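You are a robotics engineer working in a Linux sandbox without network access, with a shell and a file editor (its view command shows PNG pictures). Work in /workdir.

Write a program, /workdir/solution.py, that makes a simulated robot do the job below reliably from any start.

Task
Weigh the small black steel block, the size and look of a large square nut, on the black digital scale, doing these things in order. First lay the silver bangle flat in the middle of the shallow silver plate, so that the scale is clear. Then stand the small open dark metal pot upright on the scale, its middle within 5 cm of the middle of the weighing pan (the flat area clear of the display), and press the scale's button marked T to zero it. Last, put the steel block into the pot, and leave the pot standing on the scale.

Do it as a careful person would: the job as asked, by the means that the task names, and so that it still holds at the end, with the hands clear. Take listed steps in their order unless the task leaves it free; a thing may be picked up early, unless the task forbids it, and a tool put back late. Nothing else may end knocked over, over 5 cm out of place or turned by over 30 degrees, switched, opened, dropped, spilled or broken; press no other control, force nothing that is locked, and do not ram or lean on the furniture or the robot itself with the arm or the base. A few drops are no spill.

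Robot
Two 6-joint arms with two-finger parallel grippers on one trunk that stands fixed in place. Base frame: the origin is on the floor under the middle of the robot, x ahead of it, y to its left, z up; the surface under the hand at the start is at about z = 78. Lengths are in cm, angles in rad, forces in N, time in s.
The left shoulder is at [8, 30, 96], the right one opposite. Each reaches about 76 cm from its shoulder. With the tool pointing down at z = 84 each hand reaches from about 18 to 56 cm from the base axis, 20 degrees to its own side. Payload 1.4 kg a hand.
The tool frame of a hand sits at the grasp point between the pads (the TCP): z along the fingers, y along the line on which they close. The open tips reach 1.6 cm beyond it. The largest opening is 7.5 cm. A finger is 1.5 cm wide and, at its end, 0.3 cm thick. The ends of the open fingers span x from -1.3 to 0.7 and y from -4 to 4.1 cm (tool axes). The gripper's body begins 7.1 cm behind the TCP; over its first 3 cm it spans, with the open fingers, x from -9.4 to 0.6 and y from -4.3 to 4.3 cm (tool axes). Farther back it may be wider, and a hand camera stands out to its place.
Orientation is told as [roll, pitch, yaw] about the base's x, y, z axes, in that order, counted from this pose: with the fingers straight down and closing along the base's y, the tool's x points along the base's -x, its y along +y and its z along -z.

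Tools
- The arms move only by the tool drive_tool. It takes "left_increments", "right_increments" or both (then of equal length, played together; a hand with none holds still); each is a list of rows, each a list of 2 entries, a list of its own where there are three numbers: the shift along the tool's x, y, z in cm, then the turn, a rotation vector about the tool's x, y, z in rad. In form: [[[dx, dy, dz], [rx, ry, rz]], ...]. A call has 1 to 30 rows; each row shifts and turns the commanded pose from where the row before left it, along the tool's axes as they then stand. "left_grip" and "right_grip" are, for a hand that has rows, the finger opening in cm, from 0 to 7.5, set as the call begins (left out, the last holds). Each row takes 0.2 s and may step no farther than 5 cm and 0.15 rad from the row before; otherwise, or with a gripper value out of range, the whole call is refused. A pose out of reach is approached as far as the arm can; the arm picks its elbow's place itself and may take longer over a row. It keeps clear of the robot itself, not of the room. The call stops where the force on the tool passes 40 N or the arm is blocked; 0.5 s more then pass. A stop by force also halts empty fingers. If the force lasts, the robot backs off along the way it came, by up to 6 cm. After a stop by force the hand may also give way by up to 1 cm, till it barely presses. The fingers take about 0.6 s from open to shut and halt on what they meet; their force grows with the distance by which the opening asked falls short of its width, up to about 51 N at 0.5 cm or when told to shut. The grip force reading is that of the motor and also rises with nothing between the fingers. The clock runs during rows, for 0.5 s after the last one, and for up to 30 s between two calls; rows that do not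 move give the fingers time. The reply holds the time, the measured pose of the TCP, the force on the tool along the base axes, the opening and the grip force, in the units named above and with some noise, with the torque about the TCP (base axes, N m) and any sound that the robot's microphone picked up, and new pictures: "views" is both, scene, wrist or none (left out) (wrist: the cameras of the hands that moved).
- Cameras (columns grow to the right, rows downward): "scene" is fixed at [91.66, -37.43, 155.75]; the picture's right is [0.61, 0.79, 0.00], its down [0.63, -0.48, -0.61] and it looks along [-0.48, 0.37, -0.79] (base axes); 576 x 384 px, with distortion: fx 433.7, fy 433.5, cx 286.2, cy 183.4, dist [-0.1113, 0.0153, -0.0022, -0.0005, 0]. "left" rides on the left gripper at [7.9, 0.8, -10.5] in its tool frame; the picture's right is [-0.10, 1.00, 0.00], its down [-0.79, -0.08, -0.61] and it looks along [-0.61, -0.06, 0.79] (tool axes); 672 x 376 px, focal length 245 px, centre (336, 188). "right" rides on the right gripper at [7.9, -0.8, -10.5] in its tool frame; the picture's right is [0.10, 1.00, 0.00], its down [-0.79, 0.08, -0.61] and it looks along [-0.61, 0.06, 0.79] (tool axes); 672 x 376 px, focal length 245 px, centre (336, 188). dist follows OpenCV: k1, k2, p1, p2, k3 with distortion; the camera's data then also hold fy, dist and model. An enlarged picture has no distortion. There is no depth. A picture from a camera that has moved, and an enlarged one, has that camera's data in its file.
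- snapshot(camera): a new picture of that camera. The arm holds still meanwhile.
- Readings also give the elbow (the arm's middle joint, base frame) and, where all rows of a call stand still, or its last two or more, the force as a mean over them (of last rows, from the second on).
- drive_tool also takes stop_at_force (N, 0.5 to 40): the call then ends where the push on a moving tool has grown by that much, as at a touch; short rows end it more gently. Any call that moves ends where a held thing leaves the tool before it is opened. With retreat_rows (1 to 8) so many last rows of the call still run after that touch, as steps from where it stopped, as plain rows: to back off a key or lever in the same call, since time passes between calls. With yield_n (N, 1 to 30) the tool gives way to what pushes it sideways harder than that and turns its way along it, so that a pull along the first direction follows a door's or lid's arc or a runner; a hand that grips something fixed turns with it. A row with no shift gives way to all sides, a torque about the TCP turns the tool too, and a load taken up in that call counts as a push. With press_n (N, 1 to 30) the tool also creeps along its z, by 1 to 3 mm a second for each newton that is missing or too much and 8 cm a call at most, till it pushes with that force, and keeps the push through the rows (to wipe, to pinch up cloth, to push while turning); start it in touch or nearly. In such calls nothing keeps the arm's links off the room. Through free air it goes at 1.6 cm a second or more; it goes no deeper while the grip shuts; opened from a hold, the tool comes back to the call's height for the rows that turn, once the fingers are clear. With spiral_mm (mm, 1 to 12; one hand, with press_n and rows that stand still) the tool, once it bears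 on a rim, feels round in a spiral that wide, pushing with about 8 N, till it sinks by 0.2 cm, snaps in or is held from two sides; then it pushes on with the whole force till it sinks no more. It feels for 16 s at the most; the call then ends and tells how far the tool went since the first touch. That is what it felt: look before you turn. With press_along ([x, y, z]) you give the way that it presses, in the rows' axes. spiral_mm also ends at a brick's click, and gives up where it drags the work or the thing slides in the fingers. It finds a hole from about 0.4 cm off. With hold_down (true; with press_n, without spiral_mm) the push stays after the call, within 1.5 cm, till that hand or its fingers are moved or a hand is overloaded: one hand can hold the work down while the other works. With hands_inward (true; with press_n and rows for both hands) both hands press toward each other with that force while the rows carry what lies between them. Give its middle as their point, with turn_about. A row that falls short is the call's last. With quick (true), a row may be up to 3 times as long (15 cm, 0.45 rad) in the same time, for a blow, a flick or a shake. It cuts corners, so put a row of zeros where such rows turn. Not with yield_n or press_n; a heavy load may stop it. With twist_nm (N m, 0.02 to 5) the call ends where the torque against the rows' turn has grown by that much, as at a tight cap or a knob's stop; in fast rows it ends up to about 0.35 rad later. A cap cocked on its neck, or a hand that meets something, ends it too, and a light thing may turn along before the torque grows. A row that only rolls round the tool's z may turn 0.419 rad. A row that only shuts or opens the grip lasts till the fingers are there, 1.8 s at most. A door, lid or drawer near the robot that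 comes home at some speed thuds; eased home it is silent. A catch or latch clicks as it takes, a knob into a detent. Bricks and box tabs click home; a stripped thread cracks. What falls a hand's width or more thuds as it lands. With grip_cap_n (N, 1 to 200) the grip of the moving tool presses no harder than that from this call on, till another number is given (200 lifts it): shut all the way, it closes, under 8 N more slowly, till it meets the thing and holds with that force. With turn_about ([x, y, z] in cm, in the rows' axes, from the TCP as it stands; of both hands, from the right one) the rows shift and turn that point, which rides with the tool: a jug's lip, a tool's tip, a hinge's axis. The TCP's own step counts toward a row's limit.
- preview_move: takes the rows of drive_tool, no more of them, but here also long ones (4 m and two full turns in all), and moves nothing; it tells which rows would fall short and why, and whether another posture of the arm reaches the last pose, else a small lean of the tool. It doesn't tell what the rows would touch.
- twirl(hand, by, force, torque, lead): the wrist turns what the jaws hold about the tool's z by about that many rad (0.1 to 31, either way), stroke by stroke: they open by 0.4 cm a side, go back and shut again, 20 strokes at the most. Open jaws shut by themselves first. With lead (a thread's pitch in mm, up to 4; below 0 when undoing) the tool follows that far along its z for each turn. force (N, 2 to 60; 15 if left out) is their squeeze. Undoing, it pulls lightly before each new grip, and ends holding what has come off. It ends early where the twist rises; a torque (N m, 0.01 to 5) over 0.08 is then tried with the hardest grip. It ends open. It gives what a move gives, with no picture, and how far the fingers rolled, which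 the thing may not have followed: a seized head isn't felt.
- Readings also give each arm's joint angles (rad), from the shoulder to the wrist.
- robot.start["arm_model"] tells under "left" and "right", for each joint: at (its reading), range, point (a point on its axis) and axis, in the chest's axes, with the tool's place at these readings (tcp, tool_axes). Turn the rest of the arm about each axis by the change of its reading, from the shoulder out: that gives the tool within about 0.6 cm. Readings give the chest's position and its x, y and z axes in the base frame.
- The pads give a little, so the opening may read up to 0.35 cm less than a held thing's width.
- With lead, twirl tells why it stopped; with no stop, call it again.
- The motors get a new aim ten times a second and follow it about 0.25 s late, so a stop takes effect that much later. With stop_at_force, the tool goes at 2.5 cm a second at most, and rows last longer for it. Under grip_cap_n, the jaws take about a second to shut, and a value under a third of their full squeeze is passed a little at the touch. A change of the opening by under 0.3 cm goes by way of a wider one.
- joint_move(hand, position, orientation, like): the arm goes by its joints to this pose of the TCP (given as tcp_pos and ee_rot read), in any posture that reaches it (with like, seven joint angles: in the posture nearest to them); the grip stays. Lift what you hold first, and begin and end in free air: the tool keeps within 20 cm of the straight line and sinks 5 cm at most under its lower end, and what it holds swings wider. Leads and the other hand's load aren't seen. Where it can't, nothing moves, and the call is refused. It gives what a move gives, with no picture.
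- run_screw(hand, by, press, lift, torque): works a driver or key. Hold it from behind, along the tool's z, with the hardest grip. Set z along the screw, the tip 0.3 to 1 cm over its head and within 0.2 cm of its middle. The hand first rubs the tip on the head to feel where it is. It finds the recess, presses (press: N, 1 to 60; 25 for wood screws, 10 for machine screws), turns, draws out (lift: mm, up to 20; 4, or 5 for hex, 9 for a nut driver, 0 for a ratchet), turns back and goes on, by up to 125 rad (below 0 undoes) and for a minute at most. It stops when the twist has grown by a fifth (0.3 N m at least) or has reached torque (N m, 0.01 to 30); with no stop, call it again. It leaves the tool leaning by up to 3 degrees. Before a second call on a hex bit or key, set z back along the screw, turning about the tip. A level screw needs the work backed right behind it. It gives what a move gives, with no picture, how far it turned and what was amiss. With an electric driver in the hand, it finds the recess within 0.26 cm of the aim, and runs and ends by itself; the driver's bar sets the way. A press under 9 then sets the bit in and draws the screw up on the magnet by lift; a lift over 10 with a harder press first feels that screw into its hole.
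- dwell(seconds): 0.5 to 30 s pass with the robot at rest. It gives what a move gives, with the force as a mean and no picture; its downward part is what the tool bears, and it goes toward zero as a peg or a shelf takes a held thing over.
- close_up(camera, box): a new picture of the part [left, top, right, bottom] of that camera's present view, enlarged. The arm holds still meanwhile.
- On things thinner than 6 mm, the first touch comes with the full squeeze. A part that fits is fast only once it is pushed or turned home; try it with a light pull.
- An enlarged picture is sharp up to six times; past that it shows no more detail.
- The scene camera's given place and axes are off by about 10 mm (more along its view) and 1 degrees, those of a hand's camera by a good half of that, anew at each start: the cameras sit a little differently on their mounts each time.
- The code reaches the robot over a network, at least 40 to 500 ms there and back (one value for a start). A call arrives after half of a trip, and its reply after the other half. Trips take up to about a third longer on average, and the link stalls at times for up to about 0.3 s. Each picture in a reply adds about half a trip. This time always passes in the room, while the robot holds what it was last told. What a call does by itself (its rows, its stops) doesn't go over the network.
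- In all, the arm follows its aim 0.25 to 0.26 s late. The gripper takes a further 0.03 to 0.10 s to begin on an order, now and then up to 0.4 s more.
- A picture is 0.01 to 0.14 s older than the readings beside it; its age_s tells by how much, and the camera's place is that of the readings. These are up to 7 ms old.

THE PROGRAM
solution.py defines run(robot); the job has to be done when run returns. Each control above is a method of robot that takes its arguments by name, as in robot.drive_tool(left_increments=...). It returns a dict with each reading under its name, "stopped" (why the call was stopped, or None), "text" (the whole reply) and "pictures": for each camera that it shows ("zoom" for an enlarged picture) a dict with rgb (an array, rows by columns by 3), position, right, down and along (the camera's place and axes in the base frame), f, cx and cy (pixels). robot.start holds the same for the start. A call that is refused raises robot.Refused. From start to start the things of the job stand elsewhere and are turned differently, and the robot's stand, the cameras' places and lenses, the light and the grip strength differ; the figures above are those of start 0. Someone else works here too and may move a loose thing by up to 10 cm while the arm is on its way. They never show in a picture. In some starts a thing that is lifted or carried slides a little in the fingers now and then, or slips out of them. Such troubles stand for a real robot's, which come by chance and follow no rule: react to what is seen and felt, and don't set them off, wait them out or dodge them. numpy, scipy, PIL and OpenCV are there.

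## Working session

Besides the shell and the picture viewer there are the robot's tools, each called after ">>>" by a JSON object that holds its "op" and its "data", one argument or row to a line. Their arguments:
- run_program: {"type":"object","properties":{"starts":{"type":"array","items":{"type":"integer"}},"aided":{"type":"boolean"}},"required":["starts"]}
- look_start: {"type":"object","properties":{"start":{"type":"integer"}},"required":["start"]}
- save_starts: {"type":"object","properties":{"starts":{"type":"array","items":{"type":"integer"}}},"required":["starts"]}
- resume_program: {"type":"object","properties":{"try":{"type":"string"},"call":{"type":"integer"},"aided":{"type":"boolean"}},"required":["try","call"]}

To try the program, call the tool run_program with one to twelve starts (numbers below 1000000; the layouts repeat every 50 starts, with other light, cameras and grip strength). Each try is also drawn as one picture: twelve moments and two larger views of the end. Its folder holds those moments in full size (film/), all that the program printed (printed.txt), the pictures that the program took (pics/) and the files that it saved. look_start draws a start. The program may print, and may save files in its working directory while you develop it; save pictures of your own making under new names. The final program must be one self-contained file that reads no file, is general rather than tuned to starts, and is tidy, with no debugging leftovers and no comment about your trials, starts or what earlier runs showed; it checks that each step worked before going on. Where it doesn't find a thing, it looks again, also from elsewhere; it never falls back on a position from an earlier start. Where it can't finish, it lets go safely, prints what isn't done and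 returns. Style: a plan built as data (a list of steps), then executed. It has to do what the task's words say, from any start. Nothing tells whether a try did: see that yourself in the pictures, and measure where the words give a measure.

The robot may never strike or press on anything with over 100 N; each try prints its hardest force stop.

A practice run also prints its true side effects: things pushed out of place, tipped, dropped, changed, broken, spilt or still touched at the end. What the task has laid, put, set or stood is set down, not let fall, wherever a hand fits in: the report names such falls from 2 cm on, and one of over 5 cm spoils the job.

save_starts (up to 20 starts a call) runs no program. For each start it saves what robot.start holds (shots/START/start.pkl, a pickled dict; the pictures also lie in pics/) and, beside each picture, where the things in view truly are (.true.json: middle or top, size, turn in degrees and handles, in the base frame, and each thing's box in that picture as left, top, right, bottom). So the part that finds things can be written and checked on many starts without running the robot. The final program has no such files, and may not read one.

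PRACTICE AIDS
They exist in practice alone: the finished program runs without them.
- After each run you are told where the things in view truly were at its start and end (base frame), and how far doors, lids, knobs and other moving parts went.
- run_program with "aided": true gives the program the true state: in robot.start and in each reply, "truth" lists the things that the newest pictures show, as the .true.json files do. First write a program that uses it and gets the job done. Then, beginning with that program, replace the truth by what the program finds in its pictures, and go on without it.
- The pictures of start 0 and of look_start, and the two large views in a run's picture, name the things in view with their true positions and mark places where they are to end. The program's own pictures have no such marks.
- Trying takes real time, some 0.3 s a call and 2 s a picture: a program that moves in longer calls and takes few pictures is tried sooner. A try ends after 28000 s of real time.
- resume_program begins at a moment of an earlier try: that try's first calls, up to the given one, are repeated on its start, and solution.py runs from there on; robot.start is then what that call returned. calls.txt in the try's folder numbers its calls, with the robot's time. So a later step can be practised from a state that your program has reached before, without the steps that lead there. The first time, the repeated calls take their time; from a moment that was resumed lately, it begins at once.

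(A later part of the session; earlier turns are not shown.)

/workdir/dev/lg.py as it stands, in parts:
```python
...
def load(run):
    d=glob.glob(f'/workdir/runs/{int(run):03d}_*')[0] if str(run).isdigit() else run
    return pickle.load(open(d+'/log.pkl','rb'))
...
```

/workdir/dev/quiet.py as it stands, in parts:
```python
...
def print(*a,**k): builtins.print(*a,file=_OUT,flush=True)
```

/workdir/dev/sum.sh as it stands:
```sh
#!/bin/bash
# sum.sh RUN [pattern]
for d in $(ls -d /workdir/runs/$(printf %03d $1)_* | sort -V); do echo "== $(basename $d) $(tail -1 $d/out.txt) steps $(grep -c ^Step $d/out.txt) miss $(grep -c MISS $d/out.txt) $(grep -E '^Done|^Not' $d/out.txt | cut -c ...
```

View /workdir/dev/end017.png

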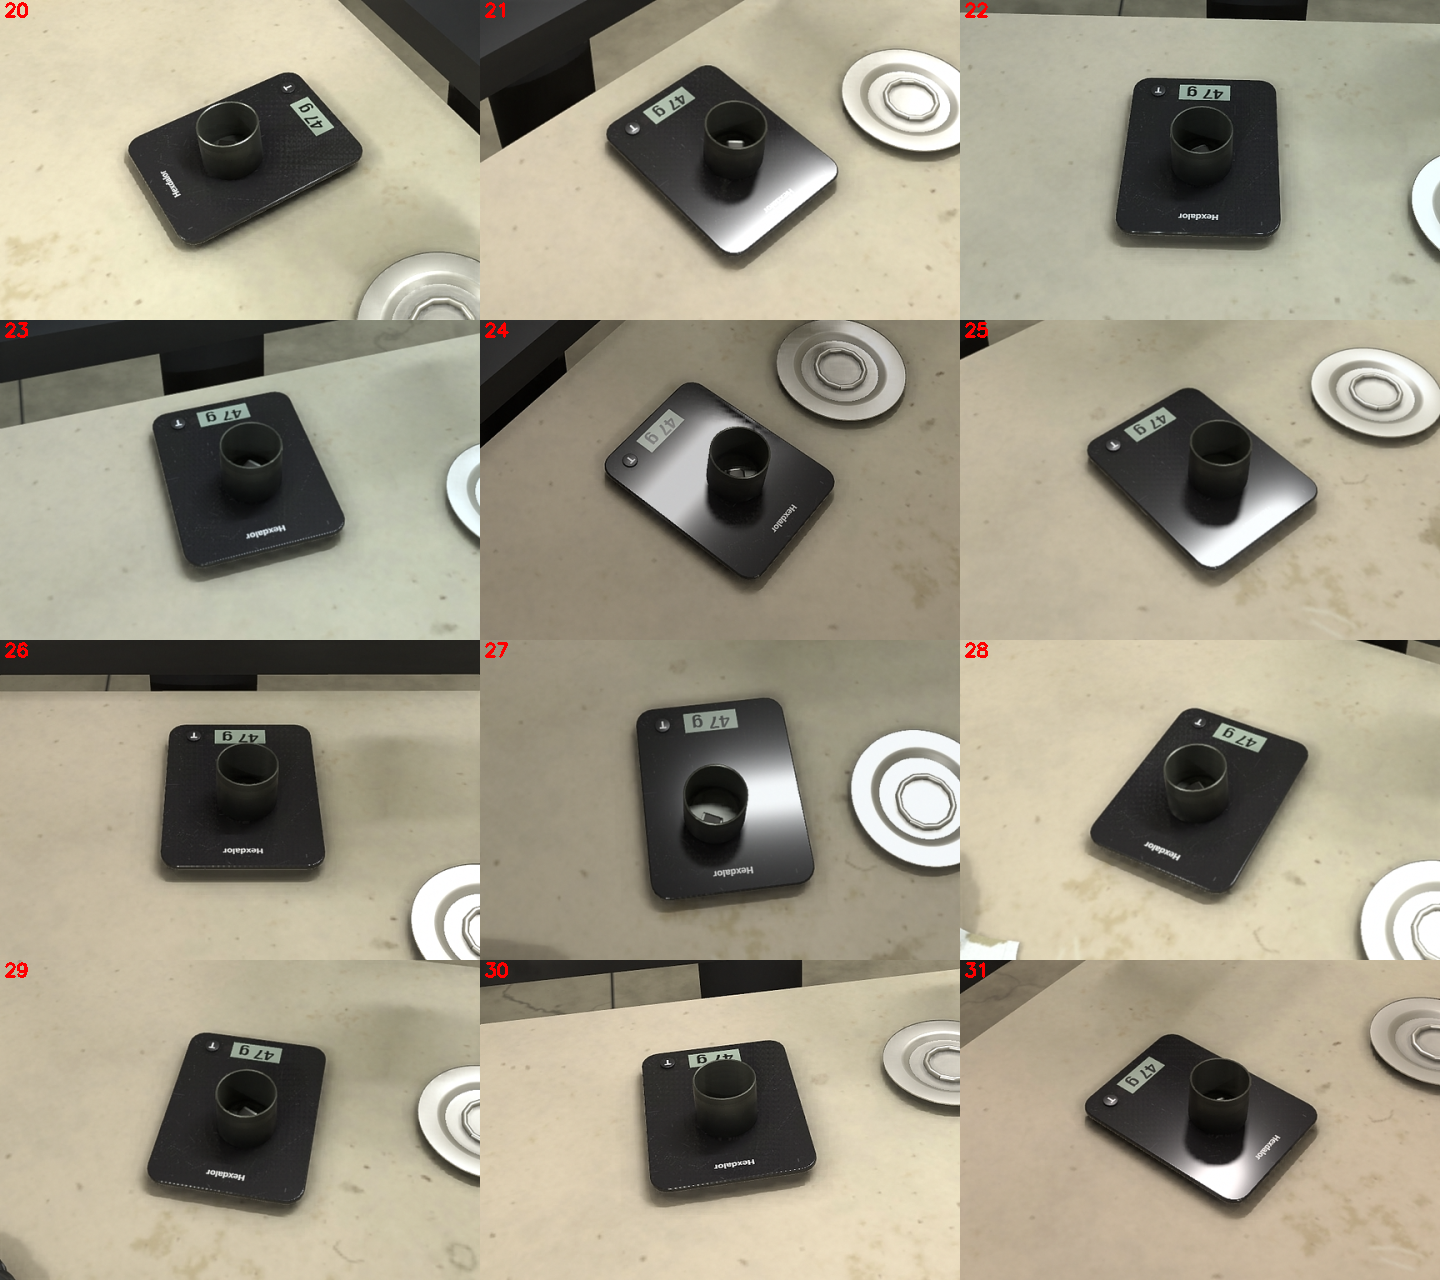

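>>> {"op": "run_program", "data": {
  "starts": [77,127,177,227,70,74,78,80],
  "aided": true
}}

```text
start 77: the program ran to its end; ended at 354 s after 274 calls; force stops 0; side effects: none; picture: runs/020_start77/film.png
truly, at the start (base frame, cm): silver bangle middle [61.7, 5.0, 80.1], turned -90.0 degrees; silver plate top [62.8, 27.0, 78.5], turned -10.0 degrees; punch pot middle [64.1, -21.5, 80.7], turned -108.0 degrees; scale pan top [61.7, 5.0, 79.8], turned -90.0 degrees; scale tare button middle [51.3, -0.5, 79.9], slid to -0.0 (shut 0.0, open 0.2); steel die block middle [44.9, 29.3, 78.8], turned -94.0 degrees; scale middle [59.9, 5.0, 78.9], turned -90.0 degrees; middle left upper drawer middle [42.7, -7.5, 63.7], slid to 0.0 (shut 0.0, open 34.0); silver offering plate middle [62.8, 27.0, 78.8], turned -10.0 degrees
truly, at the end (base frame, cm): silver bangle middle [63.3, 27.1, 78.8], turned -49.0 degrees; silver plate top [62.8, 27.0, 78.5], turned -10.0 degrees; punch pot middle [62.1, 5.6, 82.5], turned -78.0 degrees; scale pan top [61.7, 5.0, 79.8], turned -90.0 degrees; scale tare button middle [51.3, -0.5, 79.9], slid to -0.0 (shut 0.0, open 0.2); steel die block middle [63.4, 5.2, 81.0], turned -122.0 degrees
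truly, parts that move: scale tare button slides from 0 (shut) to 2 (open) mm: -0 at the start, -0 to 2 on the way, -0 at the end; middle left upper drawer slides from 0 (shut) to 340 (open) mm: 0 at the start, 0 to 0 on the way, 0 at the end; far left upper drawer slides from 0 (shut) to 340 (open) mm: 0 at the start, 0 to 0 on the way, 0 at the end; middle left lower drawer slides from 0 (shut) to 340 (open) mm: 0 at the start, 0 to 0 on the way, 0 at the end; far left lower drawer slides from 0 (shut) to 340 (open) mm: 0 at the start, 0 to 0 on the way, 0 at the end

start 127: the program ran to its end; ended at 390 s after 276 calls; force stops 0; side effects: none; picture: runs/020_start127/film.png
truly, at the start (base frame, cm): silver bangle middle [61.7, 5.0, 80.1], turned -90.0 degrees; silver plate top [62.8, 27.0, 78.5], turned -10.0 degrees; punch pot middle [64.1, -21.5, 80.7], turned -108.0 degrees; scale pan top [61.7, 5.0, 79.8], turned -90.0 degrees; scale tare button middle [51.3, -0.5, 79.9], slid to -0.0 (shut 0.0, open 0.2); steel die block middle [44.9, 29.3, 78.8], turned -94.0 degrees; scale middle [59.9, 5.0, 78.9], turned -90.0 degrees; silver offering plate middle [62.8, 27.0, 78.8], turned -10.0 degrees; middle left upper drawer middle [42.7, -7.5, 63.7], slid to 0.0 (shut 0.0, open 34.0)
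truly, at the end (base frame, cm): silver bangle middle [63.3, 27.0, 78.8], turned -51.0 degrees; silver plate top [62.8, 27.0, 78.5], turned -10.0 degrees; punch pot middle [62.0, 5.6, 82.5], turned -86.0 degrees; scale pan top [61.7, 5.0, 79.8], turned -90.0 degrees; scale tare button middle [51.3, -0.5, 79.9], slid to -0.0 (shut 0.0, open 0.2); steel die block middle [63.6, 5.2, 81.0], turned -111.0 degrees
truly, parts that move: scale tare button slides from 0 (shut) to 2 (open) mm: -0 at the start, -0 to 2 on the way, -0 at the end; middle left upper drawer slides from 0 (shut) to 340 (open) mm: 0 at the start, 0 to 0 on the way, 0 at the end; far left upper drawer slides from 0 (shut) to 340 (open) mm: 0 at the start, 0 to 0 on the way, 0 at the end; middle left lower drawer slides from 0 (shut) to 340 (open) mm: 0 at the start, 0 to 0 on the way, 0 at the end; far left lower drawer slides from 0 (shut) to 340 (open) mm: 0 at the start, 0 to 0 on the way, 0 at the end

start 177: the program ran to its end; ended at 377 s after 268 calls; force stops 0; side effects: none; picture: runs/020_start177/film.png
truly, at the start (base frame, cm): silver bangle middle [61.7, 5.0, 80.1], turned -90.0 degrees; silver plate top [62.8, 27.0, 78.5], turned -10.0 degrees; punch pot middle [64.1, -21.5, 80.7], turned -108.0 degrees; scale pan top [61.7, 5.0, 79.8], turned -90.0 degrees; scale tare button middle [51.3, -0.5, 79.9], slid to -0.0 (shut 0.0, open 0.2); steel die block middle [44.9, 29.3, 78.8], turned -94.0 degrees; middle left upper drawer middle [42.7, -7.5, 63.7], slid to 0.0 (shut 0.0, open 34.0); scale middle [59.9, 5.0, 78.9], turned -90.0 degrees
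truly, at the end (base frame, cm): silver bangle middle [63.3, 26.9, 78.8], turned -49.0 degrees; silver plate top [62.8, 26.7, 78.5], turned -10.0 degrees; punch pot middle [61.7, 5.7, 82.5], turned -86.0 degrees; scale pan top [61.7, 5.0, 79.8], turned -90.0 degrees; scale tare button middle [51.3, -0.5, 79.9], slid to -0.0 (shut 0.0, open 0.2); steel die block middle [63.3, 5.1, 81.0], turned -110.0 degrees
truly, parts that move: scale tare button slides from 0 (shut) to 2 (open) mm: -0 at the start, -0 to 2 on the way, -0 at the end; middle left upper drawer slides from 0 (shut) to 340 (open) mm: 0 at the start, 0 to 0 on the way, 0 at the end; far left upper drawer slides from 0 (shut) to 340 (open) mm: 0 at the start, 0 to 0 on the way, 0 at the end; middle left lower drawer slides from 0 (shut) to 340 (open) mm: 0 at the start, 0 to 0 on the way, 0 at the end; far left lower drawer slides from 0 (shut) to 340 (open) mm: 0 at the start, 0 to 0 on the way, 0 at the end

start 227: the program ran to its end; ended at 763 s after 555 calls; force stops 0; side effects: scale was pushed out of place; picture: runs/020_start227/film.png
truly, at the start (base frame, cm): silver bangle middle [61.7, 5.0, 80.1], turned -90.0 degrees; silver plate top [62.8, 27.0, 78.5], turned -10.0 degrees; punch pot middle [64.1, -21.5, 80.7], turned -108.0 degrees; scale pan top [61.7, 5.0, 79.8], turned -90.0 degrees; scale tare button middle [51.3, -0.5, 79.9], slid to -0.0 (shut 0.0, open 0.2); steel die block middle [44.9, 29.3, 78.8], turned -94.0 degrees; scale middle [59.9, 5.0, 78.9], turned -90.0 degrees; middle left upper drawer middle [42.7, -7.5, 63.7], slid to 0.0 (shut 0.0, open 34.0); silver offering plate middle [62.8, 27.0, 78.8], turned -10.0 degrees
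truly, at the end (base frame, cm): silver bangle middle [62.4, 28.5, 78.8], turned -46.0 degrees; silver plate top [62.5, 28.4, 78.5], turned -6.0 degrees; punch pot middle [67.4, -19.7, 80.7], turned -97.0 degrees; scale pan top [60.9, 11.9, 79.8], turned -85.0 degrees; scale tare button middle [51.1, 5.4, 79.9], slid to -0.0 (shut 0.0, open 0.2); steel die block middle [44.9, 29.3, 78.8], turned -94.0 degrees
truly, parts that move: scale tare button slides from 0 (shut) to 2 (open) mm: -0 at the start, -0 to -0 on the way, -0 at the end; middle left upper drawer slides from 0 (shut) to 340 (open) mm: 0 at the start, 0 to 0 on the way, 0 at the end; far left upper drawer slides from 0 (shut) to 340 (open) mm: 0 at the start, 0 to 0 on the way, 0 at the end; middle left lower drawer slides from 0 (shut) to 340 (open) mm: 0 at the start, 0 to 0 on the way, 0 at the end; far left lower drawer slides from 0 (shut) to 340 (open) mm: 0 at the start, 0 to 0 on the way, 0 at the end

start 70: the program ran to its end; ended at 312 s after 239 calls; force stops 0; side effects: none; picture: runs/020_start70/film.png
truly, at the start (base frame, cm): silver bangle middle [43.8, 1.4, 80.1], turned -90.0 degrees; silver plate top [36.9, 30.7, 78.5], turned 87.0 degrees; punch pot middle [44.6, -18.5, 80.7], turned -106.0 degrees; scale pan top [43.8, 1.4, 79.8], turned -90.0 degrees; scale tare button middle [33.4, -4.1, 79.9], slid to -0.0 (shut 0.0, open 0.2); steel die block middle [22.5, 13.5, 78.8], turned -65.0 degrees; scale middle [42.0, 1.4, 78.9], turned -90.0 degrees; silver offering plate middle [36.9, 30.7, 78.8], turned 87.0 degrees; middle left upper drawer middle [37.7, -7.5, 63.7], slid to 0.0 (shut 0.0, open 34.0)
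truly, at the end (base frame, cm): silver bangle middle [36.9, 30.7, 78.8], turned -49.0 degrees; silver plate top [36.9, 30.7, 78.5], turned 87.0 degrees; punch pot middle [43.8, 1.8, 82.5], turned -84.0 degrees; scale pan top [43.8, 1.4, 79.8], turned -90.0 degrees; scale tare button middle [33.4, -4.1, 79.9], slid to -0.0 (shut 0.0, open 0.2); steel die block middle [44.2, 1.7, 81.0], turned -43.0 degrees; silver offering plate middle [36.9, 30.7, 78.8], turned 87.0 degrees; scale middle [42.0, 1.4, 78.9], turned -90.0 degrees
truly, parts that move: scale tare button slides from 0 (shut) to 2 (open) mm: -0 at the start, -0 to 2 on the way, -0 at the end; middle left upper drawer slides from 0 (shut) to 340 (open) mm: 0 at the start, 0 to 0 on the way, 0 at the end; far left upper drawer slides from 0 (shut) to 340 (open) mm: 0 at the start, 0 to 0 on the way, 0 at the end; middle left lower drawer slides from 0 (shut) to 340 (open) mm: 0 at the start, 0 to 0 on the way, 0 at the end; far left lower drawer slides from 0 (shut) to 340 (open) mm: 0 at the start, 0 to 0 on the way, 0 at the end

start 74: the program ran to its end; ended at 363 s after 240 calls; force stops 0; side effects: none; picture: runs/020_start74/film.png
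truly, at the start (base frame, cm): silver bangle middle [43.8, -4.3, 80.1], turned -90.0 degrees; silver plate top [44.3, 18.1, 78.5], turned -171.0 degrees; punch pot middle [44.0, -26.3, 80.7], turned 143.0 degrees; scale pan top [43.8, -4.3, 79.8], turned -90.0 degrees; scale tare button middle [33.4, -9.8, 79.9], slid to -0.0 (shut 0.0, open 0.2); steel die block middle [22.8, 20.2, 78.8], turned 53.0 degrees; scale middle [42.0, -4.3, 78.9], turned -90.0 degrees; silver offering plate middle [44.3, 18.1, 78.8], turned -171.0 degrees; middle left upper drawer middle [37.7, -7.5, 63.7], slid to 0.0 (shut 0.0, open 34.0)
truly, at the end (base frame, cm): silver bangle middle [44.5, 17.8, 78.8], turned -60.0 degrees; silver plate top [44.3, 18.1, 78.5], turned -171.0 degrees; punch pot middle [43.4, -3.9, 82.5], turned 178.0 degrees; scale pan top [43.8, -4.3, 79.8], turned -90.0 degrees; scale tare button middle [33.4, -9.8, 79.9], slid to -0.0 (shut 0.0, open 0.2); steel die block middle [44.1, -4.9, 81.0], turned -73.0 degrees; silver offering plate middle [44.3, 18.1, 78.8], turned -171.0 degrees; scale middle [42.0, -4.3, 78.9], turned -90.0 degrees
truly, parts that move: scale tare button slides from 0 (shut) to 2 (open) mm: -0 at the start, -0 to 2 on the way, -0 at the end; middle left upper drawer slides from 0 (shut) to 340 (open) mm: 0 at the start, 0 to 0 on the way, 0 at the end; far left upper drawer slides from 0 (shut) to 340 (open) mm: 0 at the start, 0 to 0 on the way, 0 at the end; far left lower drawer slides from 0 (shut) to 340 (open) mm: 0 at the start, 0 to 0 on the way, 0 at the end

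start 78: the program ran to its end; ended at 364 s after 246 calls; force stops 0; side effects: none; picture: runs/020_start78/film.png
truly, at the start (base frame, cm): silver bangle middle [53.2, 0.0, 80.1], turned -90.0 degrees; silver plate top [56.4, 28.6, 78.5], turned 63.0 degrees; punch pot middle [48.4, -17.5, 80.7], turned 50.0 degrees; scale pan top [53.2, 0.0, 79.8], turned -90.0 degrees; scale tare button middle [42.8, -5.5, 79.9], slid to -0.0 (shut 0.0, open 0.2); steel die block middle [55.7, 11.6, 78.8], turned -18.0 degrees; scale middle [51.4, 0.0, 78.9], turned -90.0 degrees; middle left upper drawer middle [37.7, -12.5, 63.7], slid to 0.0 (shut 0.0, open 34.0); silver offering plate middle [56.4, 28.6, 78.8], turned 63.0 degrees
truly, at the end (base frame, cm): silver bangle middle [56.6, 28.9, 78.8], turned -81.0 degrees; silver plate top [56.4, 28.6, 78.5], turned 63.0 degrees; punch pot middle [53.7, 0.5, 82.5], turned 55.0 degrees; scale pan top [53.2, 0.0, 79.8], turned -90.0 degrees; scale tare button middle [42.8, -5.5, 79.9], slid to -0.0 (shut 0.0, open 0.2); steel die block middle [54.4, 0.2, 81.0], turned -31.0 degrees; silver offering plate middle [56.4, 28.6, 78.8], turned 63.0 degrees
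truly, parts that move: scale tare button slides from 0 (shut) to 2 (open) mm: -0 at the start, -0 to 2 on the way, -0 at the end; middle left upper drawer slides from 0 (shut) to 340 (open) mm: 0 at the start, 0 to 0 on the way, 0 at the end; far left upper drawer slides from 0 (shut) to 340 (open) mm: 0 at the start, 0 to 0 on the way, 0 at the end

start 80: the program ran to its end; ended at 402 s after 291 calls; force stops 0; side effects: none; picture: runs/020_start80/film.png
truly, at the start (base frame, cm): silver bangle middle [48.8, -9.6, 80.1], turned -90.0 degrees; silver plate top [43.6, 17.8, 78.5], turned -167.0 degrees; punch pot middle [68.4, -19.1, 80.7], turned 45.0 degrees; scale pan top [48.8, -9.6, 79.8], turned -90.0 degrees; scale tare button middle [38.4, -15.1, 79.9], slid to -0.0 (shut 0.0, open 0.2); steel die block middle [31.9, 2.8, 78.8], turned -64.0 degrees; silver offering plate middle [43.6, 17.8, 78.8], turned -167.0 degrees; scale middle [47.0, -9.6, 78.9], turned -90.0 degrees; middle left upper drawer middle [42.7, -7.5, 63.7], slid to 0.0 (shut 0.0, open 34.0)
truly, at the end (base frame, cm): silver bangle middle [43.4, 17.8, 78.8], turned -49.0 degrees; silver plate top [43.6, 17.7, 78.5], turned -167.0 degrees; punch pot middle [49.3, -9.3, 82.5], turned 55.0 degrees; scale pan top [48.8, -9.6, 79.8], turned -90.0 degrees; scale tare button middle [38.4, -15.1, 79.9], slid to -0.0 (shut 0.0, open 0.2); steel die block middle [49.8, -9.1, 81.0], turned -150.0 degrees; silver offering plate middle [43.6, 17.7, 78.8], turned -167.0 degrees; scale middle [47.0, -9.6, 78.9], turned -90.0 degrees
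truly, parts that move: scale tare button slides from 0 (shut) to 2 (open) mm: -0 at the start, -0 to 2 on the way, -0 at the end; middle left upper drawer slides from 0 (shut) to 340 (open) mm: 0 at the start, 0 to 0 on the way, 0 at the end; far left upper drawer slides from 0 (shut) to 340 (open) mm: 0 at the start, 0 to 0 on the way, 0 at the end; middle left lower drawer slides from 0 (shut) to 340 (open) mm: 0 at the start, 0 to 0 on the way, 0 at the end
```

```bash
cd /workdir && dev/sum.sh 20; grep -v -E "zoom|scene " runs/020_start227/out.txt | cut -c1-150 | head -90
```

```text
== 020_start70 calls 240 time 310.4 steps 4 miss 0 Done: the block is in the pot on the zeroed scale.
== 020_start74 calls 241 time 359.6 steps 4 miss 1 Done: the block is in the pot on the zeroed scale.
== 020_start77 calls 275 time 352.4 steps 4 miss 0 Done: the block is in the pot on the zeroed scale.
== 020_start78 calls 247 time 360.9 steps 4 miss 1 Done: the block is in the pot on the zeroed scale.
== 020_start80 calls 292 time 399.1 steps 4 miss 0 Done: the block is in the pot on the zeroed scale.
== 020_start127 calls 277 time 387.6 steps 4 miss 4 Done: the block is in the pot on the zeroed scale.
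== 020_start177 calls 269 time 374.9 steps 4 miss 2 Done: the block is in the pot on the zeroed scale.
== 020_start227 calls 556 time 759.7 steps 7 miss 1 Not done: stand the pot on the middle of the weighing pan; p
Setback: the right arm cannot get there
Setback: the right arm cannot get there
Setback: the right arm cannot get there
Setback: the right arm cannot get there
Setback: the right arm cannot get there
Setback: the right arm cannot get there
  [548] right hand out of reach, approached as far as the arm can: row 1 (row 1: the arm can't take that pose from this posture; s
Step: lay the bangle flat in the middle of the plate
  mount left [  8.32   0.59 -10.51] calls 3
  [18] left   scale  m0.96 v0.81 n0.41 err [ 0.21 -0.26  0.  ] lift -0.15 slant [0.5 0.3]  
  [22] left   scale  m0.95 v0.81 n0.62 err [ 0.36 -0.25  0.  ] lift 0.11 slant [-0.1 -0.4]  
  [22] left   bangle m0.80 v1.00 n0.32 err [ 0.38 -0.33  0.12] lift -0.01 slant [-0. -0.]  
  [27] left   scale  m0.94 v0.65 n0.62 err [ 0.48 -0.13  0.  ] lift -0.01 slant [ 0.2 -0. ]  
  [27] left   bangle m0.79 v1.00 n0.34 err [ 0.52 -0.19  0.12] lift -0.02 slant [-0. -0.]  
  [27] left   bangle m0.79 v1.00 n0.34 err [ 0.52 -0.19  0.12] lift -0.02 slant [-0. -0.]  
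  [40] feel True [ 0.21 -0.16  0.1 ] rise 0.08
  [41] grip left 0.6 tilt 37 r 60
  [42] left   bangle m0.82 v0.82 n0.00 err [0.46 0.06 0.02] lift -0.05 slant [-0.  0.]  
  [49] left   plate  m0.80 v0.88 n0.49 err [0.32 0.3  0.  ] lift -0.31 slant [ 0.8 -0.6]  
  [49] left   plate  m0.80 v0.88 n0.53 err [0.32 0.3  0.  ] lift -0.31 slant [ 0.8 -0.6]  
  [67] feel True [ 0.56 -0.13  0.18] rise 0.34
  [87] feel True [ 0.44 -0.06  0.17] rise 0.34
Step: stand the pot on the middle of the weighing pan
  mount right [  7.51  -0.31 -10.74] calls 3
  [101] right  scale  m0.92 v0.97 n0.51 err [-0.17  0.87  0.  ] lift 0.44 slant [-0.3 -1.9]  
  [105] right  pot    m0.89 v1.00 n0.56 err [0.24 0.09 0.05] lift 0.22 slant [-0.8  1. ]  
  [109] right  pot    m0.86 v0.97 n0.49 err [0.04 0.34 0.05] lift -0.08 slant [-0.2  0.1]  
  [125] feel False [-0.02 -0.09 -0.03] rise -0.58
  [126] grip right 6.54 tilt 48 r 58
  [127] right  pot    m0.90 v0.56 n0.66 err [ 0.01  0.24 -0.05] lift -0.04 slant [ 0.7 -0.6]  
   true scale [59.9  5.  78. ] -> [59.2 11.4 78. ] tilt 0
   true bangle [62.7  27.2  78.38] -> [62.5  28.3  78.38] tilt 0
   true plate [62.8 27.  78. ] -> [62.6 28.2 78. ] tilt 0
  [139] right  scale  m0.37 v0.49 n0.30 err [ 0.48 -1.8   0.  ] lift 0.07 slant [ 1.5 -2.8]  MISS
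  [139] right  scale  m0.80 v0.48 n0.35 err [-0.21  0.63  0.  ] lift 0.32 slant [ 0.4 -0.7]  
Setback: the right arm cannot get there
  [167] feel True [0.76 0.13 1.73] rise -0.86
Step: stand the pot on the middle of the weighing pan
  [180] right  pot    m0.90 v1.00 n0.41 err [0.12 0.4  0.05] lift -0.26 slant [-0.7  1.5] UP 0 1s 
  [184] right  pot    m0.85 v0.97 n0.56 err [0.04 0.36 0.05] lift -0.02 slant [ 0. -0.] UP 0 1s 
  [201] feel False [0.04 0.01 0.08] rise -0.57
  [202] grip right 6.48 tilt 48 r 58
  [203] right  pot    m0.82 v0.57 n0.62 err [ 0.03  0.23 -0.05] lift -0.06 slant [ 0.1 -0.7] UP 0 0s 
Setback: the right arm cannot get there
  [238] feel True [0.72 0.07 0.05] rise -0.51
Step: stand the pot on the middle of the weighing pan
  [251] right  pot    m0.88 v1.00 n0.48 err [0.11 0.39 0.05] lift 0.11 slant [-0.1  0.8] UP 0 1s 
  [254] right  pot    m0.86 v0.97 n0.55 err [0.03 0.32 0.05] lift -0.05 slant [ 0. -0.] UP 0 1s 
  [271] feel False [-0.09 -0.01 -0.02] rise -0.57
  [272] grip right 6.44 tilt 48 r 59
  [273] right  pot    m0.81 v0.54 n0.56 err [-0.02  0.21 -0.05] lift 0.00 slant [ 1.1 -0.2] UP 0 0s 
Setback: the right arm cannot get there
  [307] feel True [0.57 0.1  0.  ] rise -0.57
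Step: stand the pot on the middle of the weighing pan
  [320] right  pot    m0.90 v1.00 n0.53 err [0.21 0.43 0.05] lift 0.04 slant [-1.   0.3] UP 0 1s 
  [325] right  pot    m0.83 v0.98 n0.55 err [0.1  0.3  0.05] lift -0.02 slant [-0.  -0.2] UP 0 1s 
  [349] feel False [ 0.09 -0.08  0.12] rise -0.60
  [350] grip right 6.44 tilt 50 r 60
  [351] right  pot    m0.85 v0.55 n0.59 err [ 0.01  0.2  -0.05] lift -0.04 slant [ 0.9 -0.4] UP 0 0s 
Setback: the right arm cannot get there
  [385] feel True [0.58 0.1  0.11] rise -0.56
Step: stand the pot on the middle of the weighing pan
  [398] right  pot    m0.89 v1.00 n0.49 err [0.2  0.44 0.05] lift 0.03 slant [-0.9  0.4] UP 0 1s 
  [402] right  pot    m0.82 v0.97 n0.56 err [0.07 0.33 0.05] lift -0.01 slant [ 0.  -0.1] UP 0 1s 
  [423] feel False [-0.01  0.04 -0.03] rise -0.57
  [424] grip right 6.4 tilt 49 r 60
  [425] right  pot    m0.76 v0.54 n0.54 err [0.   0.22 0.05] lift -0.01 slant [ 0.9 -0.3] UP 0 0s 
Setback: the right arm cannot get there
  [464] feel True [0.62 0.1  0.12] rise -0.56
Step: stand the pot on the middle of the weighing pan
  [477] right  pot    m0.88 v1.00 n0.49 err [0.22 0.46 0.05] lift -0.02 slant [-0.8  0.3] UP 0 1s 
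  [483] right  pot    m0.81 v0.99 n0.50 err [0.05 0.32 0.05] lift 0.03 slant [-0.1  0. ] UP 0 1s 
  [510] feel False [0.1  0.02 0.13] rise -0.57
  [511] grip right 6.43 tilt 50 r 61
  [512] right  pot    m0.85 v0.57 n0.62 err [0.01 0.12 0.05] lift 0.00 slant [0.8 0. ] UP 0 0s 
Setback: the right arm cannot get there
  [547] feel True [0.57 0.04 0.17] rise -0.57
  [548] right hand out of reach, approached as far as the arm can: row 1 (row 1: the arm can't take that pose from this posture; short by 0.0 cm and 0
Not done: stand the pot on the middle of the weighing pan; press T to zero the scale; put the steel block into the pot
calls 556 time 759.7
```

View /workdir/runs/020_start227/film.png

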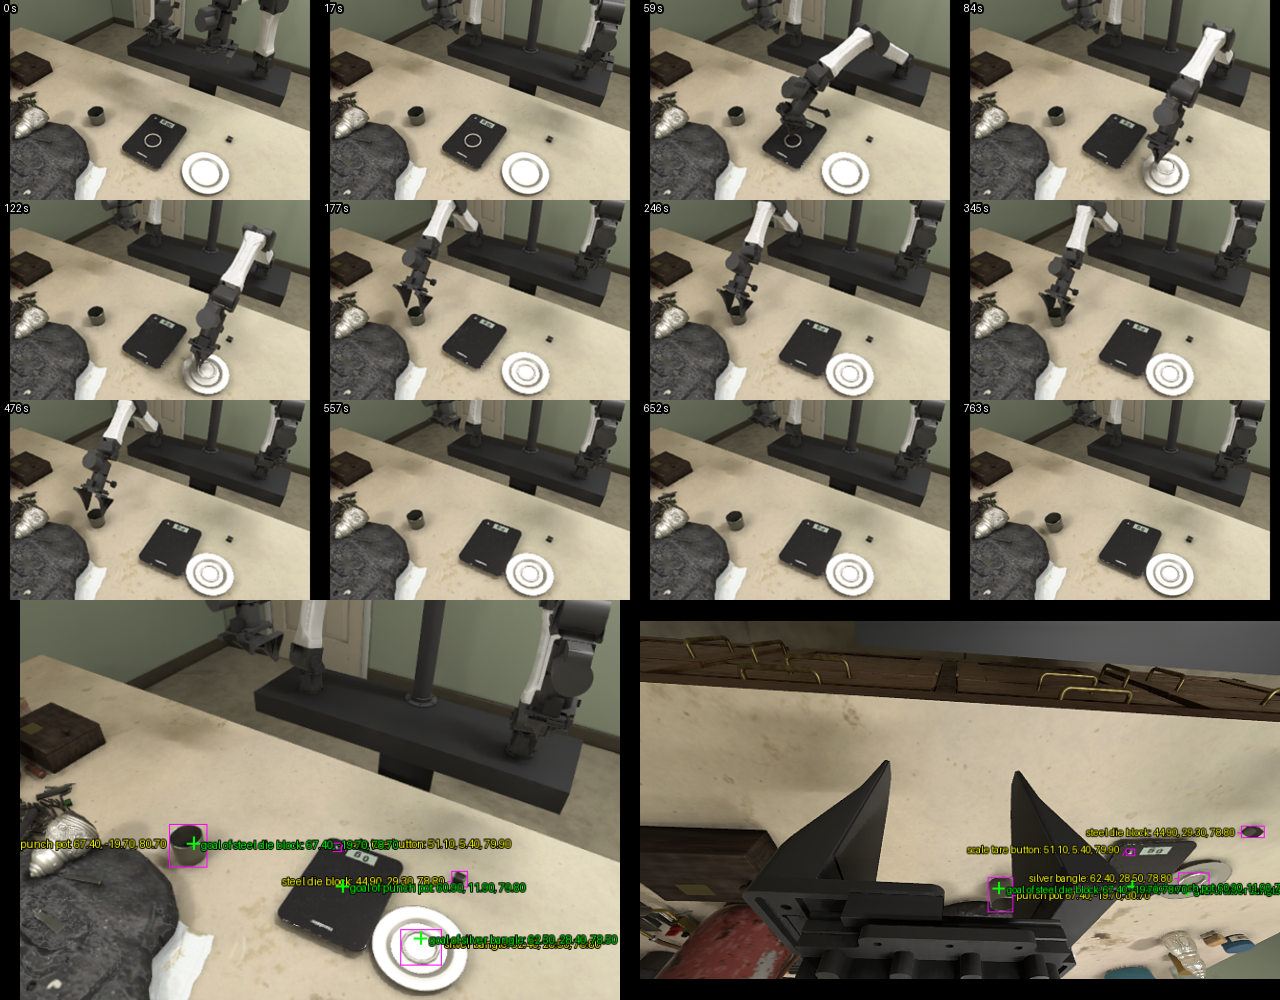

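```bash
cd /workdir && python3 dev/lg.py calls runs/020_start227 124 172 | cut -c1-220; cat dev/tr.py; python3 - <<'P'
import sys;sys.path.insert(0,'/workdir/dev')
import lg
L=lg.load('runs/020_start227')
print([l for l in L[548]['reply']['text'].split('\n') if 'reach' in l]); print(L[548]['args'].keys())
for i in range(126,142):
    r=L[i]['reply']
    print(i,r.get('right_ee_rot'),r.get('right_joint angles'),[(t['name'],t['centre'],t['tilt']) for t in r.get('truth') or [] if t['name'] in('punch pot','scale')])
P
```

```text
124 r 192.5 2 sum [0.2  0.02 0.22] p [63.61, -21.25, 82.5] F [-2.8, -0.7, 1.7] w 7.49 0.0  
125 r 193.7 2 sum [0.21 0.01 0.22] p [63.64, -21.32, 82.06] F [-2.0, -0.2, 3.3] w 7.49 0.0  
126 r 195.5 4 sum [0. 0. 0.] p [63.66, -21.21, 82.1] F [-5.3, -2.1, 1.8] w 6.54 56.7  
127 r 196.5 1 sum [0. 0. 0.] p [63.66, -21.21, 82.1] F [-4.3, -2.0, 0.9] w 6.54 57.0  
128 preview_move {'right_increments': [[[-7.878164956430391, 26.4947377677403 every row is in reach
129 r 199.1 6 sum [-1.1  -0.06 -1.01] p [63.52, -21.22, 82.22] F [-1.9, -0.3, -2.1] w 6.54 57.0  
130 r 201.1 6 sum [-1.11 -0.06 -0.82] p [63.06, -21.33, 82.39] F [2.7, 0.4, -3.9] w 6.54 56.4  
131 r 203.1 6 sum [-1.31 -0.01 -0.33] p [63.08, -21.29, 82.77] F [3.4, 0.7, -3.7] w 6.54 56.4  
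132 r 204.9 5 sum [-1.01 -0.03 -0.07] p [63.93, -21.25, 84.22] F [-0.6, -0.1, -3.7] w 6.51 56.7  
133 r 206.4 4 sum [0.65 0.1  0.18] p [63.9, -21.15, 84.22] F [3.7, 0.5, -2.3] w 6.51 56.7  
134 r 208.0 4 sum [ 0.64 -0.    0.2 ] p [63.93, -21.23, 84.17] F [4.3, 0.9, -1.9] w 6.51 57.2  
135 r 209.4 3 sum [0.61 0.08 0.16] p [63.89, -21.13, 84.13] F [-0.3, -0.4, -0.8] w 6.51 57.0  
136 r 213.2 15 sum [-2.19 13.05 -0.06] p [61.56, -8.38, 84.81] F [-7.7, -2.3, -1.8] w 6.51 57.0  
137 r 217.1 15 sum [-4.62 12.55  2.18] p [61.61, 1.55, 85.94] F [-5.8, -8.0, -0.8] w 6.48 56.3  
138 r 218.9 3 sum [-0.41 -0.01 -0.36] p [60.42, 4.85, 86.7] F [3.3, 2.3, -1.7] w 6.4 57.3  
139 r 219.9 1 sum [0. 0. 0.] p [60.36, 4.95, 86.69] F [-3.8, -1.7, -1.2] w 6.4 56.9  
140 preview_move {'right_increments': [[[-3.6037177507636198, 5.8778474874409 right hand would fall short: row 1, 2 (row 1: the arm is stretched; short by 2.4 cm and 0.035 rad; another posture of the arm reaches the last
141 preview_move {'right_increments': [[[-3.611694561996955, 5.81052840625147 right hand would fall short: row 1, 2 (row 1: the arm is stretched; short by 2.5 cm and 0.07 rad; no clear posture reaches the last pose from 
142 preview_move {'right_increments': [[[-3.601621522649572, 5.94642697412548 right hand would fall short: row 1, 2 (row 1: the arm is stretched; short by 2.4 cm and 0.017 rad; no clear posture reaches the last pose from
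143 preview_move {'right_increments': [[[-3.6254154708977926, 5.7456215787005 right hand would fall short: row 1, 2 (row 1: the arm is stretched; short by 2.6 cm and 0.14 rad; no clear posture reaches the last pose from 
144 preview_move {'right_increments': [[[-3.6690562413315853, 5.6274267032197 right hand would fall short: row 1, 2 (row 1: the arm is stretched; short by 3.3 cm and 0.297 rad; no clear posture reaches the last pose from
145 preview_move {'right_increments': [[[-3.731666015679719, 5.53131764643636 right hand would fall short: row 1, 2 (row 1: the arm is stretched; short by 3.8 cm and 0.489 rad; no clear posture reaches the last pose from
146 preview_move {'right_increments': [[[-3.8089780412879146, 5.4638440817424 right hand would fall short: row 1, 2 (row 1: the arm is stretched; short by 4.4 cm and 0.698 rad; no clear posture reaches the last pose from
147 preview_move {'right_increments': [[[-3.895723631375134, 5.42960422106652 right hand would fall short: row 1, 2 (row 1: the arm is stretched; short by 4.8 cm and 0.96 rad; no clear posture reaches the last pose from 
148 preview_move {'right_increments': [[[-3.9859912173308008, 5.4309314543296 right hand would fall short: row 1, 2 (row 1: the arm is stretched; short by 5.1 cm and 1.204 rad; no clear posture reaches the last pose from
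149 preview_move {'right_increments': [[[-4.073629212346275, 5.46773533277825 right hand would fall short: row 1, 2 (row 1: the arm is stretched; short by 5.4 cm and 1.466 rad; no clear posture reaches the last pose from
150 preview_move {'right_increments': [[[8.374084203586083, -23.9901383667769 every row is in reach
151 r 226.3 1 sum [-0. -0.  0.] p [60.37, 4.96, 86.67] F [-2.9, -2.1, -0.9] w 6.4 57.0  
152 r 230.1 15 sum [  4.66 -12.5   -3.24] p [60.97, -8.32, 84.84] F [6.0, 2.8, -3.5] w 6.4 56.7  
153 r 233.8 15 sum [  1.4  -13.05  -1.24] p [62.4, -21.34, 85.16] F [0.6, -0.4, -4.0] w 6.4 56.9  
154 r 235.0 2 sum [0.11 0.   0.1 ] p [62.4, -21.34, 85.15] F [2.1, 1.4, -4.2] w 6.4 56.6  
155 r 237.0 6 sum [-0.17 -0.07  1.39] p [63.87, -21.2, 85.61] F [-6.3, -0.5, -0.2] w 6.4 57.0  
156 r 238.9 5 sum [1.13 0.01 0.49] p [63.51, -21.32, 84.46] F [-1.5, 0.9, -0.6] w 6.4 57.2  
157 r 240.0 2 sum [0.21 0.03 0.21] p [63.52, -21.33, 84.23] F [-1.0, 1.1, -0.8] w 6.4 56.9  
158 r 241.3 2 sum [0.22 0.03 0.21] p [63.54, -21.33, 84.19] F [-6.4, -0.4, 0.9] w 6.4 56.8  
159 r 242.5 2 sum [0.22 0.03 0.2 ] p [63.81, -21.18, 84.18] F [-3.6, -0.5, 1.8] w 6.4 57.0  
160 r 243.7 2 sum [ 0.29 -0.01  0.11] p [63.96, -21.23, 84.24] F [-0.9, -0.3, 0.9] w 6.4 56.8  
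161 r 244.9 2 sum [0.33 0.02 0.07] p [64.06, -21.22, 84.23] F [0.2, 0.2, 2.7] w 6.4 57.1  
162 r 246.3 3 sum [0.35 0.02 0.04] p [64.13, -21.23, 84.2] F [0.7, 1.0, 2.8] w 6.4 56.6  
163 r 247.7 3 sum [0.37 0.03 0.01] p [64.25, -21.16, 84.14] F [2.1, 1.3, 2.9] w 6.4 56.6  
164 r 249.1 3 sum [ 0.4   0.   -0.03] p [64.34, -21.13, 84.11] F [3.1, 0.4, 2.8] w 6.4 57.0  
165 r 250.5 3 sum [ 0.42 -0.   -0.06] p [64.34, -21.12, 84.07] F [-2.4, 0.6, 4.0] w 6.4 57.2  
166 r 251.6 2 sum [0.24 0.01 0.18] p [64.36, -21.1, 84.08] F [1.9, 1.0, 3.1] w 6.4 57.4  
167 r 253.3 4 sum [-0.45 -0.01 -0.35] p [64.36, -21.13, 84.14] F [4.7, 0.9, 1.1] w 6.4 56.7  
168 r 255.5 4 sum [0. 0. 0.] p [64.37, -21.07, 84.21] F [1.3, -0.4, -0.5] w 7.47 0.1  
169 r 258.7 12 sum [-5.7  -0.18 -4.4 ] p [63.24, -21.33, 88.93] F [0.3, 0.5, -3.2] w 7.47 0.1  
170 r 264.1 23 sum [ 30.59  -9.31 -29.55] p [22.23, -33.92, 102.04] F [1.5, 1.1, 0.5] w 7.47 0.1  
171 close_up {'camera': 'scene', 'box': [180, 193, 448, 372]} 
from env import *
L=load('runs/'+sys.argv[1]);name=NAMES[sys.argv[2]];last=None
for i,e in enumerate(L):
    for t in e['reply'].get('truth') or []:
        if t['name']==name:
            s=(tuple(t['centre']),t['tilt'])
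            if s!=last: print(i,e['reply'].get('time_s'),s,t['yaw']);last=s
["right hand out of reach, approached as far as the arm can: row 1 (row 1: the arm can't take that pose from this posture; short by 0.0 cm and 0.052 rad)"]
dict_keys(['right_increments', 'right_grip'])
126 [-0.054, -0.833, 0.185] [0.164, 0.831, 0.0, 1.489, -0.01, 1.609, -0.016] [('punch pot', [64.1, -21.4, 80.8], 0), ('scale', [59.9, 5.0, 78.9], 0)]
127 [-0.054, -0.833, 0.185] [0.164, 0.831, 0.0, 1.489, -0.01, 1.609, -0.016] [('punch pot', [64.1, -21.4, 80.8], 0), ('scale', [59.9, 5.0, 78.9], 0)]
128 None None [('punch pot', [64.1, -21.4, 80.8], 0), ('scale', [59.9, 5.0, 78.9], 0)]
129 [-0.054, -0.821, 0.185] [0.164, 0.829, 0.0, 1.478, 0.014, 1.609, -0.016] [('punch pot', [63.9, -21.4, 80.8], 1), ('scale', [59.9, 5.0, 78.9], 0)]
130 [-0.054, -0.796, 0.185] [0.162, 0.819, 0.0, 1.475, 0.051, 1.607, -0.016] [('punch pot', [63.4, -21.5, 80.9], 2), ('scale', [59.9, 5.0, 78.9], 0)]
131 [-0.052, -0.802, 0.185] [0.162, 0.81, 0.0, 1.477, 0.054, 1.607, -0.016] [('punch pot', [63.4, -21.5, 81.2], 2), ('scale', [59.9, 5.0, 78.9], 0)]
132 [-0.056, -0.847, 0.185] [0.162, 0.794, 0.0, 1.473, 0.028, 1.609, -0.016] [('punch pot', [63.5, -21.5, 80.8], 0), ('scale', [59.9, 5.0, 78.9], 0)]
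133 [-0.058, -0.847, 0.187] [0.164, 0.794, 0.0, 1.473, 0.028, 1.611, -0.016] [('punch pot', [63.5, -21.5, 80.8], 0), ('scale', [59.9, 5.0, 78.9], 0)]
134 [-0.056, -0.848, 0.187] [0.162, 0.794, 0.0, 1.475, 0.024, 1.607, -0.016] [('punch pot', [63.5, -21.5, 80.8], 0), ('scale', [59.9, 5.0, 78.9], 0)]
135 [-0.054, -0.847, 0.185] [0.164, 0.794, 0.0, 1.475, 0.024, 1.609, -0.014] [('punch pot', [63.5, -21.5, 80.8], 0), ('scale', [59.9, 5.0, 78.9], 0)]
136 [-0.049, -0.799, 0.391] [0.384, 0.848, 0.0, 1.318, 0.176, 1.614, -0.005] [('punch pot', [61.1, -9.0, 81.4], 3), ('scale', [59.9, 5.0, 78.9], 0)]
137 [-0.152, -0.773, 0.605] [0.548, 1.07, 0.0, 0.845, 0.449, 1.682, -0.042] [('punch pot', [61.4, 0.1, 82.3], 8), ('scale', [59.2, 11.4, 78.9], 0)]
138 [-0.049, -0.801, 0.604] [0.579, 1.077, 0.0, 0.812, 0.45, 1.6, -0.017] [('punch pot', [59.7, 4.0, 83.0], 4), ('scale', [59.2, 11.7, 78.9], 0)]
139 [-0.047, -0.803, 0.606] [0.581, 1.079, 0.0, 0.81, 0.45, 1.6, -0.017] [('punch pot', [59.7, 4.0, 83.0], 4), ('scale', [59.2, 11.7, 78.9], 0)]
140 None None [('punch pot', [59.7, 4.0, 83.0], 4), ('scale', [59.2, 11.7, 78.9], 0)]
141 None None [('punch pot', [59.7, 4.0, 83.0], 4), ('scale', [59.2, 11.7, 78.9], 0)]
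```

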